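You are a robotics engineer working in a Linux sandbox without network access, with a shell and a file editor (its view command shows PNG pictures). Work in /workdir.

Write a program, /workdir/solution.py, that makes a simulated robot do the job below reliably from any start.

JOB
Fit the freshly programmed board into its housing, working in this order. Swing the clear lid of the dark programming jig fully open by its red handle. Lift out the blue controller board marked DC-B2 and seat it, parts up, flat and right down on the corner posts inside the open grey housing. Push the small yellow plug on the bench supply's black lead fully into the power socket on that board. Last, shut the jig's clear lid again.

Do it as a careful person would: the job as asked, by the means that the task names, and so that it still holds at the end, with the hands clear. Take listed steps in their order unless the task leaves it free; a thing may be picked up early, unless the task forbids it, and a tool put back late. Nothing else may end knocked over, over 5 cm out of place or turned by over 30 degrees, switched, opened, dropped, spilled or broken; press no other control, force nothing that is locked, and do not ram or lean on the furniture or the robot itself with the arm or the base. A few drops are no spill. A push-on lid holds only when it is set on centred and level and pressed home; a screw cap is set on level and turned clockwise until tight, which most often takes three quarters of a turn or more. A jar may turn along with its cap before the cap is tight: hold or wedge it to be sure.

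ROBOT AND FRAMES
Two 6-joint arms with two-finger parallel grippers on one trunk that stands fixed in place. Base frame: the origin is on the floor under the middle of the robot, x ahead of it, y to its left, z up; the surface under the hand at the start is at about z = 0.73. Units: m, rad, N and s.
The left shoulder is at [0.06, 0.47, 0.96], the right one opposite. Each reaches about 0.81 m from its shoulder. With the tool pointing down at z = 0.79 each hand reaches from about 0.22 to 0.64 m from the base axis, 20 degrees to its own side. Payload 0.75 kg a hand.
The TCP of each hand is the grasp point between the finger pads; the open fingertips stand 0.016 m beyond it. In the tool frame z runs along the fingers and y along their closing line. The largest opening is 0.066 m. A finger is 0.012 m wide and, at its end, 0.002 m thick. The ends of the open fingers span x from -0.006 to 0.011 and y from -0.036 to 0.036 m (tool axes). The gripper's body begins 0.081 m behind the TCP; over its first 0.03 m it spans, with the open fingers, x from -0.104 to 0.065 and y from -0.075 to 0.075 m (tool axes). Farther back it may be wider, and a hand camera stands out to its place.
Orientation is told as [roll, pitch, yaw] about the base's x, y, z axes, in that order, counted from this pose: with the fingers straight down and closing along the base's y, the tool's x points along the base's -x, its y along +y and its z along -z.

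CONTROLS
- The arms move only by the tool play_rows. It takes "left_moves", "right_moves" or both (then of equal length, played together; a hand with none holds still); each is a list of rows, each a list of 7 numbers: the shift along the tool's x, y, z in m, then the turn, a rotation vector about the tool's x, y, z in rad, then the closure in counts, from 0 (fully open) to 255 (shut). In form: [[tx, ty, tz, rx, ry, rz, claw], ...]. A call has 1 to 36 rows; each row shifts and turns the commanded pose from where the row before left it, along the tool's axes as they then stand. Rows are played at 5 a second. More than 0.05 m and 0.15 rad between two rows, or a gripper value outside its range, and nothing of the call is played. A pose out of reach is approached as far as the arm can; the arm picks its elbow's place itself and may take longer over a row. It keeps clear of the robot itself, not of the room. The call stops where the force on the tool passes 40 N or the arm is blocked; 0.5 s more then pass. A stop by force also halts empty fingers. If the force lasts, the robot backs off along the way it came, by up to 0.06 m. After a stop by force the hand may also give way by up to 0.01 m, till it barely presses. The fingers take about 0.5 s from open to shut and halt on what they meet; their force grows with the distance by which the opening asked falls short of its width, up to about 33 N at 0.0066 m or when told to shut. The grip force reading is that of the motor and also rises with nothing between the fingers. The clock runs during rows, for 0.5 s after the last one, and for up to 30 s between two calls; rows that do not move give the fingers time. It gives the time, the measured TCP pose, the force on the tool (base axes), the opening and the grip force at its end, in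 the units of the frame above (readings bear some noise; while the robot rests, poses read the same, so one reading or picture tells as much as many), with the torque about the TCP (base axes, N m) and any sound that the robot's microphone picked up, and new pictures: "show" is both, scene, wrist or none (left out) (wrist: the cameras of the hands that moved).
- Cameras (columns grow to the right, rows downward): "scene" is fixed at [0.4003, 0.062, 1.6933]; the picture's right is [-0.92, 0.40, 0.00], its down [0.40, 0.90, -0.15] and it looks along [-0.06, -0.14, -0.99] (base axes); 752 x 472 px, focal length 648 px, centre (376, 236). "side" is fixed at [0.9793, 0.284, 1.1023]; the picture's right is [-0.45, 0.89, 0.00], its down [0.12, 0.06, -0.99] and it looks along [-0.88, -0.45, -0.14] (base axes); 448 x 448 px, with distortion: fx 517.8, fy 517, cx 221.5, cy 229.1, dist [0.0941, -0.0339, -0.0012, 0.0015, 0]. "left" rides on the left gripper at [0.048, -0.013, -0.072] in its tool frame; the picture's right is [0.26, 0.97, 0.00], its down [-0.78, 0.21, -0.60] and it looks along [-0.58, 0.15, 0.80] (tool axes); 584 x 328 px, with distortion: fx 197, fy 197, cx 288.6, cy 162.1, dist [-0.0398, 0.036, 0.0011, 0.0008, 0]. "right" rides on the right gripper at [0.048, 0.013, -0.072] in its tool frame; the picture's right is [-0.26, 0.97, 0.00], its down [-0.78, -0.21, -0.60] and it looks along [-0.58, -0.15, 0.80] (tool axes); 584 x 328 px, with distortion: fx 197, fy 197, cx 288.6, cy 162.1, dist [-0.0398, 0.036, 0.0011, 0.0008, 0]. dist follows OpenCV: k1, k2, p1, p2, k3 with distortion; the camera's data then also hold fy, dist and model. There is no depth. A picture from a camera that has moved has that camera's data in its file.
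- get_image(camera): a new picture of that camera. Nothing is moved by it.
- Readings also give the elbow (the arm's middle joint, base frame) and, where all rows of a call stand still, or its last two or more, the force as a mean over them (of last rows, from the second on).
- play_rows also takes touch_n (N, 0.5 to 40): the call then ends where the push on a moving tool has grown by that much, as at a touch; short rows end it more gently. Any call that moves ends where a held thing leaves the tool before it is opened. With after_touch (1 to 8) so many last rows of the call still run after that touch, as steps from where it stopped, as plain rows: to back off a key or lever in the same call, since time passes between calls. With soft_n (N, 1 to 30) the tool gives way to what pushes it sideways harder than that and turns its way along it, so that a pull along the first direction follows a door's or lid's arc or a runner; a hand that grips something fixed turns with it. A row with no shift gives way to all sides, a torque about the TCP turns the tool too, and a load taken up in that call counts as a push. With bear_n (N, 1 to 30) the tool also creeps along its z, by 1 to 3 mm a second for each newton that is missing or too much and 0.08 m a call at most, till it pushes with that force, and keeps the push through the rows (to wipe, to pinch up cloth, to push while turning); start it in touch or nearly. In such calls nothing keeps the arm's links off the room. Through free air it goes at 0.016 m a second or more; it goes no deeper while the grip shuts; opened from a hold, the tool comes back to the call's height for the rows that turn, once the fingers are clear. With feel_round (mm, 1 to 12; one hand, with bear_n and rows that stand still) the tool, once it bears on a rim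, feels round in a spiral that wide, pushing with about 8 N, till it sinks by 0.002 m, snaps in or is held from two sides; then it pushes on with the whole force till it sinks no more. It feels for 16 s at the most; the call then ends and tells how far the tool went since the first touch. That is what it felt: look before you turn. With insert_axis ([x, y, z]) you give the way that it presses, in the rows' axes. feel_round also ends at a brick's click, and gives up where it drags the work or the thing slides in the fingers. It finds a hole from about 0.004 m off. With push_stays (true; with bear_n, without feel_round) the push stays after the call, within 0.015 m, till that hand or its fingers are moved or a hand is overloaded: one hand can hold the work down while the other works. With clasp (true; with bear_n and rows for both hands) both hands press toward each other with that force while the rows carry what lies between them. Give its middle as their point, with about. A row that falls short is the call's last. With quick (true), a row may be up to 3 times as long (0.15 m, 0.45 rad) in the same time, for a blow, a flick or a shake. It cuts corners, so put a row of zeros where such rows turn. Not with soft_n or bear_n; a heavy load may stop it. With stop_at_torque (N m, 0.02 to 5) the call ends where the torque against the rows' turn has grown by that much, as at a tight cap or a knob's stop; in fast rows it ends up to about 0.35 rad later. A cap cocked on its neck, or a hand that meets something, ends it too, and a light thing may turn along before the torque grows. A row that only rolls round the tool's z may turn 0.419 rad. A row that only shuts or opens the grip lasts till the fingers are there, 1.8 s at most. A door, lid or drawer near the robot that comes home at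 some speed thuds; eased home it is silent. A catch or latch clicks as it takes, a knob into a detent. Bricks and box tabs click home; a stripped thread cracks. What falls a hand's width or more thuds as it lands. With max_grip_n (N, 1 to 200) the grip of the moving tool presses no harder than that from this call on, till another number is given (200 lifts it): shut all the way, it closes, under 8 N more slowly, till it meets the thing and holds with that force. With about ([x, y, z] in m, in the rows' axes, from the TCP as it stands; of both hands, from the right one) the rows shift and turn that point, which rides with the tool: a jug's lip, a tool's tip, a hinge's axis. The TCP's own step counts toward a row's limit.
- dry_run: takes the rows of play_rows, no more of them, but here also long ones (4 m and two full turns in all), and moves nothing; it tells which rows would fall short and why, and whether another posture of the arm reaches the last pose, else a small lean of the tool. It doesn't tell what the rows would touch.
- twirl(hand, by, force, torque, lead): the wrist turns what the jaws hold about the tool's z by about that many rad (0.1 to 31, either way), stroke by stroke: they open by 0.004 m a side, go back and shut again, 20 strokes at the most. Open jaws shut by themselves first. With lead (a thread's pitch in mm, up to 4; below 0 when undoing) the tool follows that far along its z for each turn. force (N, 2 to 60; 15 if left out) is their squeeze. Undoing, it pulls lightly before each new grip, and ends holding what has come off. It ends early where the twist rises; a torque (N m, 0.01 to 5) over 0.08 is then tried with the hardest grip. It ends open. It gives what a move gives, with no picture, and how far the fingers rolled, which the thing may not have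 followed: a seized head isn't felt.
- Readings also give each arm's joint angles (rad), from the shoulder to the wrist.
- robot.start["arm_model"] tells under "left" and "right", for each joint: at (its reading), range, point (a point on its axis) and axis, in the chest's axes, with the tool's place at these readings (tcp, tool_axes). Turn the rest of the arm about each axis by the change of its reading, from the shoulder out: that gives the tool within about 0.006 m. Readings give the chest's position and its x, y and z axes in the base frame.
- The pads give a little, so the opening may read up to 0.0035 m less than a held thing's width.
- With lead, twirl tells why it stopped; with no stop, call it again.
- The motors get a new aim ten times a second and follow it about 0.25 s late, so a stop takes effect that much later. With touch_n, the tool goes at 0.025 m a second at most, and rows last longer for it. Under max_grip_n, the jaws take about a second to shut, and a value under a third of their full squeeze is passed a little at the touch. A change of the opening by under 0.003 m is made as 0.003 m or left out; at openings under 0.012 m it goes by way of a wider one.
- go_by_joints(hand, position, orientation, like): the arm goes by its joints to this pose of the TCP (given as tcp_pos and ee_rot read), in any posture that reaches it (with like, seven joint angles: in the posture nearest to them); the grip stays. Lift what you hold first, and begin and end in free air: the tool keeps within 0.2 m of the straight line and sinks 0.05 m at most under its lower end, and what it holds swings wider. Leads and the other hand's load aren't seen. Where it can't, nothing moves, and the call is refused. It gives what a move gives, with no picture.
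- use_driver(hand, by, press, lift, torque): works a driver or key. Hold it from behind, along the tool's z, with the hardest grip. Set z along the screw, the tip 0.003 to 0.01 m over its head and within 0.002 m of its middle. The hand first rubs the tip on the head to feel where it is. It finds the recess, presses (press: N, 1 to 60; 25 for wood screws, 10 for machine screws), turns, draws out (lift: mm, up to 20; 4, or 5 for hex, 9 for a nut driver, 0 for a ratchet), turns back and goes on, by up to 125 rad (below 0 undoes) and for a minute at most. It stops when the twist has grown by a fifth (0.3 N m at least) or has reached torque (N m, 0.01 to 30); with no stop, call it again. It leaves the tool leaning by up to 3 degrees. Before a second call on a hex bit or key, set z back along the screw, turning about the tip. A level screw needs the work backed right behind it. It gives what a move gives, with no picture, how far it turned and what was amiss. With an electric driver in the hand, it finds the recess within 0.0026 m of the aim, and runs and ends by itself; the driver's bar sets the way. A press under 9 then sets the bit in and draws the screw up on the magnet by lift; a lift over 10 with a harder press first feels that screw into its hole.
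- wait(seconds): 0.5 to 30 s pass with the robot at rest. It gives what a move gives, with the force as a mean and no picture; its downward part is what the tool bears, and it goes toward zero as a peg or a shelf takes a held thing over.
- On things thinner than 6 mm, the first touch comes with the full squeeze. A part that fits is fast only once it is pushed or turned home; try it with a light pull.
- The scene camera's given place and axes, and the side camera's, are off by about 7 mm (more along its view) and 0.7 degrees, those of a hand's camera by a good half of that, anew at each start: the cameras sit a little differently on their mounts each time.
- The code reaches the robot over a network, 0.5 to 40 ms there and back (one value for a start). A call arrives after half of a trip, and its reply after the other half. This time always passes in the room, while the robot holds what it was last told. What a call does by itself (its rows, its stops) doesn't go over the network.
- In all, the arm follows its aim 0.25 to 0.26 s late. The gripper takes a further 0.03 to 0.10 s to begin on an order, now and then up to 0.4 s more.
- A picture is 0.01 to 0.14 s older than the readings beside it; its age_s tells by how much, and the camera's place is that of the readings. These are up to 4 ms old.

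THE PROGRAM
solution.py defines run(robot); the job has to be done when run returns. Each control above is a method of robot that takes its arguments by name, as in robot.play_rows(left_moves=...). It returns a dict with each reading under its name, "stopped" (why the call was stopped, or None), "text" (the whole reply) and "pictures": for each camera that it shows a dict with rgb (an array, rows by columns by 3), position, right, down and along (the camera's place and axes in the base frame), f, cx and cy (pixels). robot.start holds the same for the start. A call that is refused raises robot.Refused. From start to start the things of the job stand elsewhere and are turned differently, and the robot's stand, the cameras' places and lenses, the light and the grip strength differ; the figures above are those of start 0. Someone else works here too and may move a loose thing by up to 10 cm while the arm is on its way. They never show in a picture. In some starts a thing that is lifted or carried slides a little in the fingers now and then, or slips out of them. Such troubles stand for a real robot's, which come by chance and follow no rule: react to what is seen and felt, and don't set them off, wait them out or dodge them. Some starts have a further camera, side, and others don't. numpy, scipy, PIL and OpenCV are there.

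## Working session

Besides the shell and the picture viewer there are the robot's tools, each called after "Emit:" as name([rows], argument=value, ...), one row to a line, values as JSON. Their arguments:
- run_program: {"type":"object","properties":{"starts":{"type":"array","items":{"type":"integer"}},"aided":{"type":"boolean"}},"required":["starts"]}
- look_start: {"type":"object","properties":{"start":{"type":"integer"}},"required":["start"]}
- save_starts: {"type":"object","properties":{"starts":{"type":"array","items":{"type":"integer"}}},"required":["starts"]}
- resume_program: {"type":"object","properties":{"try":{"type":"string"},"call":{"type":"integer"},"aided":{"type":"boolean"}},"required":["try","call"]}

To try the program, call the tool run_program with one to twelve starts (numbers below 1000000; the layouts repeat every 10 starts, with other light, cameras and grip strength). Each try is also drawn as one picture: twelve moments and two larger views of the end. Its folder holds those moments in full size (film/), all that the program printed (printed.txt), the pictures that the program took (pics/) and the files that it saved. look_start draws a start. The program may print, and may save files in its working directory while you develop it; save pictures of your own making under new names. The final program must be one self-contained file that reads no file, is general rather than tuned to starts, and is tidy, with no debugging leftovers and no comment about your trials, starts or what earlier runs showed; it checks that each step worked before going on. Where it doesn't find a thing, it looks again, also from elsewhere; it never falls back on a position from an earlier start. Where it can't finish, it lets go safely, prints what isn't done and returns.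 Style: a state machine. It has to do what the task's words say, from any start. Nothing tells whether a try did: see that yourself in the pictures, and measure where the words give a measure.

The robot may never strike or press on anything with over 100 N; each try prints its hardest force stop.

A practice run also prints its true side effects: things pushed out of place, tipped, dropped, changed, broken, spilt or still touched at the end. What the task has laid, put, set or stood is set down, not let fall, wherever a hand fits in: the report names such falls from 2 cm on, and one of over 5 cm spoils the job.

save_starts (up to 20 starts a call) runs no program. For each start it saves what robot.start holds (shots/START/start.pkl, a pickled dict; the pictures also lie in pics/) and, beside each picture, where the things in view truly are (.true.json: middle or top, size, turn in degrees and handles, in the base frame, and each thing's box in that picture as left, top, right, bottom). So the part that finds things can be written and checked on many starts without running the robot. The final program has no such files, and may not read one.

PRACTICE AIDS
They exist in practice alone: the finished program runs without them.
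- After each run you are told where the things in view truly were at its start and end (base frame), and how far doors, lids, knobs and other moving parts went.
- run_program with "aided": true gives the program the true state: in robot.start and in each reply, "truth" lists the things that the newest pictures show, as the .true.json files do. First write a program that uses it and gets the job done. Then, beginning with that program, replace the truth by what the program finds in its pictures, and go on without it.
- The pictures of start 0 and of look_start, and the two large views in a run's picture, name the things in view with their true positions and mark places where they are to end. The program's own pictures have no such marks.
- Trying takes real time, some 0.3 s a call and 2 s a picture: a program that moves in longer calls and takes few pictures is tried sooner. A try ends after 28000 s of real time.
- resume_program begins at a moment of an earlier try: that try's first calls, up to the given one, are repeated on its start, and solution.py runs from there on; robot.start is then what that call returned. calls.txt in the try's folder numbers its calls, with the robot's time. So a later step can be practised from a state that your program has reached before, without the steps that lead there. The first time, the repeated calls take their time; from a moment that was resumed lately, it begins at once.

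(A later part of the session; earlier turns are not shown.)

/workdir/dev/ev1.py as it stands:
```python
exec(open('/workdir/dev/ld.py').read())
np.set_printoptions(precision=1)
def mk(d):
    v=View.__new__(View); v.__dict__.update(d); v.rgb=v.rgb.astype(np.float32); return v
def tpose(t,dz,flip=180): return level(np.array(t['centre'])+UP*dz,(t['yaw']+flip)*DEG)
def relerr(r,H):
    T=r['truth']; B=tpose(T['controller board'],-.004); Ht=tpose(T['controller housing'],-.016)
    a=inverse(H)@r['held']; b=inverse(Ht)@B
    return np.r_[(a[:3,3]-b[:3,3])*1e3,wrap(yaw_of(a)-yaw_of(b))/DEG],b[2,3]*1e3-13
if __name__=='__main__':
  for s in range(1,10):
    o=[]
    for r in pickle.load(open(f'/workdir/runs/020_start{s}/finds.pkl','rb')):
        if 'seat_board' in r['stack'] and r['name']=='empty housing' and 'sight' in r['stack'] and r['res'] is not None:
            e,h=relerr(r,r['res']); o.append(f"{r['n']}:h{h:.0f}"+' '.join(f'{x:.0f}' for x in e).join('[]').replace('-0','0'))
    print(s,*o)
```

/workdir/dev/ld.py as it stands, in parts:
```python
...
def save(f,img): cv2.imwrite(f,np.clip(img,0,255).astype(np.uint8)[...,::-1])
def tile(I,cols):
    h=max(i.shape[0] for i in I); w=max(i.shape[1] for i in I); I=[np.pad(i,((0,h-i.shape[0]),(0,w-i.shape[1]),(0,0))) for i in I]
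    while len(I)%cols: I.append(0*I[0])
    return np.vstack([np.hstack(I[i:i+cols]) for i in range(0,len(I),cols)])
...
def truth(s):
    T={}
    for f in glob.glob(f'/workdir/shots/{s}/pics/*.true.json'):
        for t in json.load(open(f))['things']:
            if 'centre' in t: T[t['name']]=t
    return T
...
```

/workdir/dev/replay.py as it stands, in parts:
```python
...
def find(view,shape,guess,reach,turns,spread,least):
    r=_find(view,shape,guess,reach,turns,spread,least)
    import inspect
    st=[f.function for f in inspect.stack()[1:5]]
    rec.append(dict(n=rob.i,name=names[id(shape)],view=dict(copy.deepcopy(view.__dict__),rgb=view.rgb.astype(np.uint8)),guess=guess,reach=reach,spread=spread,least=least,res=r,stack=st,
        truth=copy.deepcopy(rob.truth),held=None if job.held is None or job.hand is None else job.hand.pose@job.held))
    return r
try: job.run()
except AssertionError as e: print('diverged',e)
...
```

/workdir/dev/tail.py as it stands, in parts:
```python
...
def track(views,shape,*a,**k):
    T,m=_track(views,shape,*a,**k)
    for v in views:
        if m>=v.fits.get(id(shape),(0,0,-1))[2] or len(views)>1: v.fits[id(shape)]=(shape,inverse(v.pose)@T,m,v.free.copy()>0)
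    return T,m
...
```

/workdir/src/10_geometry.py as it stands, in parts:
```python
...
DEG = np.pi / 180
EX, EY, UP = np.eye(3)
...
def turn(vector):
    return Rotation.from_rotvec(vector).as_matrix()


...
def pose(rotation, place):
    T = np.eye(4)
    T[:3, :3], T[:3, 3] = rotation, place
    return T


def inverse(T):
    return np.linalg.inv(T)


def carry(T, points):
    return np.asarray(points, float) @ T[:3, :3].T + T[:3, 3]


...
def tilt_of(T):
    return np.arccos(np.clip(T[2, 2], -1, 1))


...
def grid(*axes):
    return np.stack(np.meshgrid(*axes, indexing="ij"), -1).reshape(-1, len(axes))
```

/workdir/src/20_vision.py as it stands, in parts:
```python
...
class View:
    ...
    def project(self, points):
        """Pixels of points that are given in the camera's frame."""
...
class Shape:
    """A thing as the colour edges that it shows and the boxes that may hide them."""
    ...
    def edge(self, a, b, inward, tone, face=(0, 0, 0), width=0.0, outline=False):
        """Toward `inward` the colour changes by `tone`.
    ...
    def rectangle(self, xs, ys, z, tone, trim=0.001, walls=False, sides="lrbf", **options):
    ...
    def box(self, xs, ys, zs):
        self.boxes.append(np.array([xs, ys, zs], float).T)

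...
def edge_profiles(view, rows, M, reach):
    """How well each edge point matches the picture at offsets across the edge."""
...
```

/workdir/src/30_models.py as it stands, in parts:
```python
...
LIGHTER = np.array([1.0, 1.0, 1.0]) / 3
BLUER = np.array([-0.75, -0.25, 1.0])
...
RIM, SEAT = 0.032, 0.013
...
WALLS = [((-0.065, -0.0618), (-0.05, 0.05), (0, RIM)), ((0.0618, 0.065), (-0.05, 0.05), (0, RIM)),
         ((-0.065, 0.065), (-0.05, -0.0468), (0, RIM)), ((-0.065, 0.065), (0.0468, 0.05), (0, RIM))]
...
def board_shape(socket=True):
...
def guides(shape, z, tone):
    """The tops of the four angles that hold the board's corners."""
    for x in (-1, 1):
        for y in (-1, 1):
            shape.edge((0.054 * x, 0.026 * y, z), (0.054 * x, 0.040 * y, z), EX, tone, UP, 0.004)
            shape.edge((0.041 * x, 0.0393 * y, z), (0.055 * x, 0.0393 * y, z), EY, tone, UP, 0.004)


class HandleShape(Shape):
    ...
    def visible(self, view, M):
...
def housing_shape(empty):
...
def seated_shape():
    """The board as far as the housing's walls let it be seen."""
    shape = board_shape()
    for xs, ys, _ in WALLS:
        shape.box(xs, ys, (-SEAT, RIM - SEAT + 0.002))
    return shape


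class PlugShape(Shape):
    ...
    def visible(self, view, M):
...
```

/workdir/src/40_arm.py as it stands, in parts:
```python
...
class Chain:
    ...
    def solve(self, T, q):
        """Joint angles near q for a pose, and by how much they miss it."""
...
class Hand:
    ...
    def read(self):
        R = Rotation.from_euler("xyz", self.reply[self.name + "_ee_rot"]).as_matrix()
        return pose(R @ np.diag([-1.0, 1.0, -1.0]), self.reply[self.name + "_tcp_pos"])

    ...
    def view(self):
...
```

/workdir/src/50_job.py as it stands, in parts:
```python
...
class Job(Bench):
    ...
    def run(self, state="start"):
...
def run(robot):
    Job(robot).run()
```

View /workdir/view/a.png

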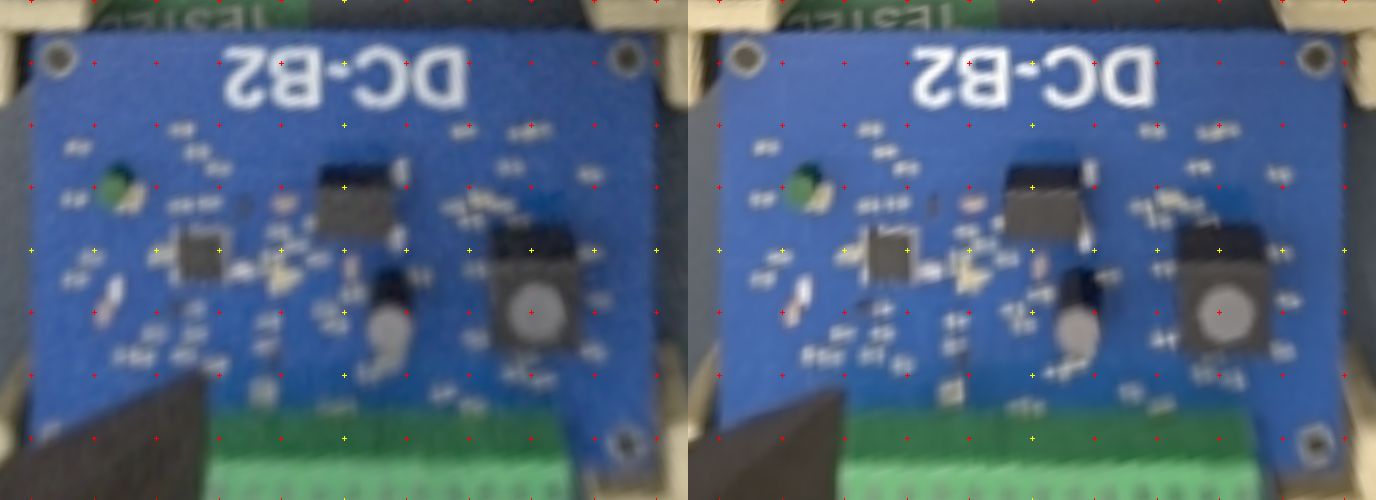

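```bash
cd /workdir && python3 - <<'E'
import re
s=open('dev/replay.py').read()
s=s.replace("try: job.run()","""_wb=job.watch_board; last={}
def wb(view,name): last['free']=view.free.copy(); last['name']=name; return _wb(view,name)
job.watch_board=wb
try: job.run()""").replace("res=r,stack=st,","res=r,stack=st,wb=dict(last),")
open('dev/replay.py','w').write(s)
E
for s in 1 2 3 4 5 6 7 8 9; do echo $s; done | OMP_NUM_THREADS=1 xargs -P2 -I{} python3 dev/replay.py 020_start{} dev/src_old3 >/dev/null 2>&1
cat > dev/ev2.py <<'E'
exec(open('/workdir/dev/ev1.py').read().split("if __name__")[0])
def ring(shape,c,r,tone,n=8):
    for angle in np.arange(n)*2*np.pi/n:
        out,side=turn(UP*angle)[:,:2].T
        shape.edge(c+r*out-.2*r*side,c+r*out+.2*r*side,-out,tone,UP)
def holes(sh):
    for c in grid([-.0455,.0455],[-.0307,.0307],[0]): ring(sh,c,.0029,-2.5*BLUER)
    return sh
RS=[r for s in range(1,10) for r in pickle.load(open(f'/workdir/runs/020_start{s}/finds.pkl','rb')) if 'seat_board' in r['stack'] and r['name']=='empty housing' and 'sight' in r['stack'] and r['res'] is not None and r.update(s=s) is None]
def ev(B,S,H,tag,keep=False):
    E=[]
    for r in RS:
        if r['s']==6 and 120<r['n']<140: continue
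        v=mk(r['view']); full=v.free; v.free=r['wb']['free']
        T,m=track([v],B if r['wb']['name']=='board' or keep else S,r['held'],[.003]*3+[.05]*3,(4,3,2,2))
        v.free=full; Hh,mh=track([v],H,r['res'],[.01]*3+[.05]*3,(4,3,2,2))
        e,h=relerr(dict(r,held=T),Hh); E.append([h,*e,m,mh,tilt_of(inverse(Hh)@T)/DEG-r['truth']['controller board']['tilt']])
    E=np.array(E)
    for lo,hi in((0,15),(15,35),(35,55),(55,99)):
        k=(E[:,0]>lo)&(E[:,0]<=hi); print(tag,hi,k.sum(),'mean',E[k,1:5].mean(0),'sd',E[k,1:5].std(0),'score',(E[k,5:7].mean(0)*100).round())
if __name__=='__main__':
    ev(board_shape(),seated_shape(),housing_shape(True),'old')
    ev(holes(board_shape()),holes(seated_shape()),housing_shape(True),'holes')
E
python3 dev/ev2.py
```

```text
old 15 22 mean [-1.2  0.4  0.6  0.3] sd [0.7 1.1 0.7 0.7] score [84. 81.]
old 35 11 mean [-1.1  0.   1.1  0.4] sd [0.7 0.8 1.2 0.4] score [89. 90.]
old 55 11 mean [-1.6  0.2  2.6  0.4] sd [1.1 1.7 2.1 1. ] score [85. 81.]
old 99 13 mean [-0.7 -1.3 -0.3 -0.1] sd [2.2 1.5 2.7 0.9] score [86. 83.]
holes 15 22 mean [-1.2  0.7  0.6  0.3] sd [0.8 0.9 0.6 0.7] score [81. 81.]
holes 35 11 mean [-1.1  0.1  1.1  0.3] sd [0.7 0.7 1.2 0.3] score [84. 90.]
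holes 55 11 mean [-1.6  0.3  2.6  0.3] sd [1.2 1.7 2.1 0.9] score [77. 81.]
holes 99 13 mean [-0.7 -1.3 -0.3 -0.1] sd [2.2 1.5 2.7 1. ] score [79. 83.]
```

```bash
cd /workdir && python3 - <<'E'
exec(open('/workdir/dev/ev2.py').read().rsplit("if __name__",1)[0])
E=[]
for s in range(1,10):
    rs=[r for r in pickle.load(open(f'/workdir/runs/020_start{s}/finds.pkl','rb')) if 'inspect_board' in r['stack']]
    for a,b in zip(rs[::2],rs[1::2]):
        if a['res'] is None or b['res'] is None: continue
        H=mk(b['view']).pose@inverse(mk(a['view']).pose)@a['res']; E.append(relerr(dict(b,held=b['res']),H)[0])
E=np.array(E); print('check',len(E),E.mean(0),E.std(0))
def hs(outer=3*BLUER,inner=-4*LIGHTER,g=6,pad=6,X=.065,Y=.05,w=.0032,rim=RIM):
    shape = Shape(0.003); xs, ys = (-X,X), (-Y,Y)
    shape.rectangle(xs, ys, 0, 3 * BLUER, 0.003, 1, outline=True)
    if outer is not None: shape.rectangle(xs, ys, rim, outer, 0.003, -1, outline=True)
    if inner is not None: shape.rectangle((w-X, X-w), (w-Y, Y-w), rim, inner, 0.003, outline=True)
    if g: guides(shape, 0.017, g * LIGHTER)
    if pad: shape.rectangle((-0.038, 0.038), (-0.0216, 0.0216), 0.0105, pad * LIGHTER, 0.002)
    for wall in WALLS: shape.box(*wall)
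    return shape
B,S=holes(board_shape()),holes(seated_shape())
ev(B,S,hs(outer=None),'no outer'); ev(B,S,hs(g=0),'no guides'); ev(B,S,hs(X=.066),'X66');ev(B,S,hs(rim=.031),'rim31')
E
```

```text
check 32 [ 0.3  0.1  0.6 -0.3] [0.6 0.7 0.5 0.5]
no outer 15 22 mean [-1.1  0.7  0.8  0.1] sd [0.6 1.  0.5 0.6] score [81. 87.]
no outer 35 11 mean [-1.5  0.4  1.6  0.4] sd [0.7 0.7 1.1 0.4] score [84. 88.]
no outer 55 11 mean [-1.6  0.1  2.4  0.3] sd [1.2 1.9 2.3 1. ] score [77. 79.]
no outer 99 13 mean [-0.7 -1.2 -0.3 -0.1] sd [2.3 1.6 2.8 1. ] score [79. 80.]
no guides 15 22 mean [-1.2  0.7  0.6  0.3] sd [0.8 0.9 0.6 0.7] score [81. 83.]
no guides 35 11 mean [-1.   0.   0.8  0.3] sd [0.7 0.7 1.  0.3] score [84. 93.]
no guides 55 11 mean [-1.6 -0.   2.1  0.2] sd [1.4 1.6 1.7 0.9] score [77. 84.]
no guides 99 13 mean [-0.6 -1.2 -0.3 -0.2] sd [2.2 1.5 2.7 0.9] score [79. 84.]
X66 15 22 mean [-0.7  1.2  1.2  0.1] sd [1.  0.8 0.5 0.6] score [81. 81.]
X66 35 11 mean [-0.7  0.6  2.1  0.4] sd [0.8 0.6 1.4 0.3] score [84. 87.]
X66 55 11 mean [-0.8  0.1  2.3  0.4] sd [1.4 1.8 2.1 0.9] score [77. 81.]
X66 99 13 mean [ 0.2 -0.8  0.5 -0.2] sd [2.1 1.7 2.9 0.8] score [79. 82.]
rim31 15 22 mean [-0.9  0.5 -0.4  0. ] sd [0.5 0.7 0.4 0.4] score [81. 90.]
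rim31 35 11 mean [-1.4 -0.3  0.6  0.4] sd [0.6 1.1 1.2 0.4] score [84. 86.]
rim31 55 11 mean [-1.6 -0.5  1.7  0.2] sd [1.5 1.8 2.5 0.8] score [77. 70.]
rim31 99 13 mean [-0.9 -2.1 -0.4 -0.1] sd [2.  1.8 2.5 0.9] score [79. 72.]
```

```bash
cd /workdir && python3 - <<'E'
exec(open('/workdir/dev/ev2.py').read().rsplit("if __name__",1)[0])
from scipy.optimize import least_squares
print([ (t['size'],t['foot_top_z']) for k,t in truth(0).items() if 'housing' in k or 'controller board' in k])
def hs(p):
    X,Y,w,rim,z0,gz,pz,px,py,gx,gy=p*1e-3
    shape = Shape(0.004); xs, ys = (-X,X), (-Y,Y)
    shape.rectangle(xs, ys, z0, 3 * BLUER, 0.003, 1, outline=True)
    shape.rectangle(xs, ys, rim, 3*BLUER, 0.003, -1, outline=True)
    shape.rectangle((w-X, X-w), (w-Y, Y-w), rim, -4*LIGHTER, 0.003, outline=True)
    for x in (-1, 1):
        for y in (-1, 1):
            shape.edge((gx * x, 0.026 * y, gz), (gx * x, 0.040 * y, gz), EX, 6*LIGHTER, UP, 0.004)
            shape.edge((0.041 * x, gy * y, gz), (0.055 * x, gy * y, gz), EY, 6*LIGHTER, UP, 0.004)
    shape.rectangle((-px, px), (-py, py), pz, 6 * LIGHTER, 0.002)
    for wall in WALLS: shape.box(*wall)
    return shape
p0=np.array([65,50,3.2,32,0,17,10.5,38,21.6,54,39.3]); base=hs(p0); R0=np.array(base.rows)
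D=[]
for i in range(len(p0)):
    q=p0.copy(); q[i]+=.01; D.append((np.array(hs(q).rows)[:,:3]-R0[:,:3])*100)
D=np.array(D); base.rows=np.c_[R0,np.arange(len(R0))]
V=[]
for s in range(1,10):
    for r in pickle.load(open(f'/workdir/runs/020_start{s}/finds.pkl','rb')):
        if r['name'] in('empty housing','housing') and 'sight' in r['stack'] and r['res'] is not None and not(s==6 and 120<r['n']<140):
            v=mk(r['view']); V.append([v,inverse(v.pose)@r['res'],r['name']])
p=p0.copy()
for it in range(4):
    A=np.diag(1/np.array([.01,1,1,2,2,2,2,2,2,1,1])**2)*30; b=-A@(p-p0); rms=[]
    for item in V:
        v,M,nm=item; rows=base.visible(v,M).copy(); idx=rows[:,16].astype(int)
        if nm=='housing': keep=abs(rows[:,2]-.0105)>1e-4; rows=rows[keep]; idx=idx[keep]
        rows[:,:3]+=np.einsum('i,ijk->jk',p-p0,D[:,idx])
        px,ac,m=edge_profiles(v,rows,M,3); mid=m[:,1:-1]; k=mid.argmax(1); n=np.arange(len(k)); l,c,r=m[n,k],m[n,k+1],m[n,k+2]
        f=k-3+np.clip(.5*(r-l)/np.maximum(2*c-l-r,1e-6),-.5,.5); w=np.clip(1.5*c-.5,0,1)*(c>=l)*(c>=r)/(1+f**2)
        Jp=np.array([np.sum((v.project(carry(M,rows[:,:3]+.1*d[idx]))-px)*ac,1)*10 for d in D]).T
        Jm=np.array([np.sum((v.project(carry(M@pose(turn(e[3:]),e[:3]),rows[:,:3]))-px)*ac,1)*100 for e in 1e-5*np.eye(6)]).T
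        Hm=np.linalg.inv(Jm.T*w@Jm+1e-3*np.eye(6)); K=Hm@(Jm.T*w); Jr=Jp-Jm@K@Jp; fr=f-Jm@K@f
        A+=Jr.T*w@Jr; b+=Jr.T@(w*fr); item.append((K@f,K@Jp)); rms.append(np.sqrt(np.sum(w*fr**2)/w.sum()))
    dp=np.linalg.solve(A,b); p=p+dp
    for item in V: a,c=item.pop(); d=(a-c@dp)*1e-3; item[1]=item[1]@pose(turn(d[3:]),d[:3])
    print(p,np.mean(rms).round(3))
E
```

```text
[([0.1, 0.07, 0.013], [0.817, 0.83]), ([0.13, 0.1, 0.032], [0.73, 0.762]), ([0.134, 0.104, 0.008], [0.73, 0.738])]
[65.  50.2  3.4 31.5  1.5 16.3 10.2 38.3 22.  54.1 39. ] 0.422
[65.  50.2  3.5 31.4  1.8 16.2 10.1 38.3 22.1 54.2 38.9] 0.38
[65.  50.3  3.5 31.4  1.9 16.2 10.  38.4 22.1 54.2 38.8] 0.377
[65.  50.3  3.5 31.4  1.9 16.2 10.  38.4 22.2 54.2 38.8] 0.374
```

```bash
cd /workdir && python3 - <<'E'
exec(open('/workdir/dev/ev2.py').read().rsplit("if __name__",1)[0])
def hs(X=.065,Y=.05,w=.0032,z0=.0025,gz=.0168,gy=.039,tone=3*BLUER):
    shape = Shape(0.003); xs, ys = (-X,X), (-Y,Y)
    shape.rectangle(xs, ys, z0, tone, 0.003, 1, outline=True)
    shape.rectangle(xs, ys, RIM, 3*BLUER, 0.003, -1, outline=True)
    shape.rectangle((w-X, X-w), (w-Y, Y-w), RIM, -4*LIGHTER, 0.003, outline=True)
    guides(shape, gz, 6 * LIGHTER)
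    shape.rectangle((-0.0383, 0.0383), (-0.022, 0.022), 0.0106, 6 * LIGHTER, 0.002)
    for wall in WALLS: shape.box(*wall)
    return shape
B,S=holes(board_shape()),holes(seated_shape())
ev(B,S,hs(),'z2.5'); ev(B,S,hs(X=.0652,Y=.0504,w=.0035),'w3.5'); ev(B,S,hs(X=.0655,Y=.0505,w=.0035),'X65.5')
I=[]
for s,n in ((9,74),(7,74),(8,69)):
    r=[r for r in RS if r['s']==s and r['n']==n][0]; I.append(cv2.resize((255*(r['view']['rgb'][0:130,340:480]/255.)**.7),None,fx=3,fy=3,interpolation=cv2.INTER_CUBIC))
save('view/a.png',tile(I,3))
E
```

```text
z2.5 15 22 mean [-0.9  0.2  0.4  0.1] sd [0.9 0.7 0.4 0.6] score [81. 82.]
z2.5 35 11 mean [-1.1 -0.1  0.8  0.4] sd [0.6 0.4 1.  0.3] score [84. 92.]
z2.5 55 11 mean [-1.  -0.4  1.4  0.2] sd [1.  1.8 2.2 0.8] score [77. 84.]
z2.5 99 13 mean [-0.  -1.4 -0.8 -0.4] sd [1.2 1.2 2.4 0.6] score [79. 85.]
w3.5 15 22 mean [-1.   0.4  0.6  0.2] sd [0.7 0.7 0.5 0.5] score [81. 85.]
w3.5 35 11 mean [-1.4  0.2  1.   0.5] sd [0.6 0.5 1.  0.2] score [84. 92.]
w3.5 55 11 mean [-1.3  0.2  2.3  0.2] sd [0.9 1.5 1.9 0.8] score [77. 83.]
w3.5 99 13 mean [-0.2 -1.1 -0.3 -0.3] sd [1.3 1.2 2.3 0.6] score [79. 84.]
X65.5 15 22 mean [-0.8  0.6  0.7  0.1] sd [0.8 0.7 0.4 0.5] score [81. 85.]
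X65.5 35 11 mean [-1.3  0.5  1.5  0.5] sd [0.7 0.5 1.3 0.2] score [84. 92.]
X65.5 55 11 mean [-1.1  0.6  2.6  0.2] sd [0.8 1.6 1.8 0.8] score [77. 83.]
X65.5 99 13 mean [ 0.  -0.8  0.1 -0.3] sd [1.4 1.3 2.5 0.6] score [79. 84.]
```

```bash
cd /workdir && python3 - <<'E'
exec(open('/workdir/dev/ev1.py').read().split("if __name__")[0])
for s in (1,2,4,5,6,7,8,9):
    o=[]
    for r in pickle.load(open(f'/workdir/runs/020_start{s}/finds.pkl','rb')):
        if 'plug_offset' in r['stack'] and r['res'] is not None:
            T=r['truth']; B=tpose(T['controller board'],-.004); a=inverse(r['res'])@r['held']
            e=carry(a,[0,0,-.003])-carry(inverse(B),T['supply lead plug']['centre']); e=a[:3,:3].T@e*1e3
            o.append(f"h{(a[2,3]-.0315)*1e3:.0f}[{e[0]:.1f} {e[1]:.1f} {e[2]:.1f}]")
    print(s,*o[:8])
E
```

```text
1 h31[3.9 -0.5 -6.2] h14[3.3 -1.8 -5.7] h5[3.3 -1.5 -5.5] h-4[3.7 -1.7 -6.0] h-1[0.5 -0.8 -1.8] h1[-0.5 -0.0 -0.4]
2 h32[0.9 -0.6 -2.1] h15[0.8 -0.7 -1.4] h5[1.4 -0.5 -2.6] h-1[1.2 -1.1 -2.1] h-1[0.8 -0.6 -2.1] h39[1.0 -1.3 -1.1] h14[1.1 -0.7 -1.5] h6[0.9 -1.1 -1.6]
4 h31[1.1 -0.1 -0.5] h15[1.1 -0.6 -0.4] h4[1.3 -0.7 -1.1] h1[0.6 -1.4 -0.7]
5 h34[-0.6 -1.2 -1.0] h16[-2.2 -0.3 0.2] h6[-1.8 -0.5 0.7] h1[-1.9 0.8 1.0] h2[-1.1 -0.2 1.0] h1[1.2 0.3 0.4] h41[-1.8 2.5 -0.2] h14[-0.4 1.7 0.4]
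6 h30[-0.0 -1.8 -0.7] h13[0.5 -1.9 -1.1] h7[0.4 -1.4 -0.6] h-0[-0.1 -2.1 -1.5]
7 h34[0.3 -1.3 -2.5] h15[1.3 -1.0 -1.5] h6[1.7 -1.1 -1.9] h-1[1.5 -0.7 -2.1]
8 h33[-0.2 -0.7 -1.3] h14[-0.2 -0.8 -1.4] h6[0.1 -0.8 -1.1] h0[1.1 -1.8 -1.2]
9 h33[-1.0 -1.5 -0.9] h13[-1.3 -0.6 -0.3] h7[-0.8 -1.0 0.4] h1[-0.4 -0.1 -0.7]
```

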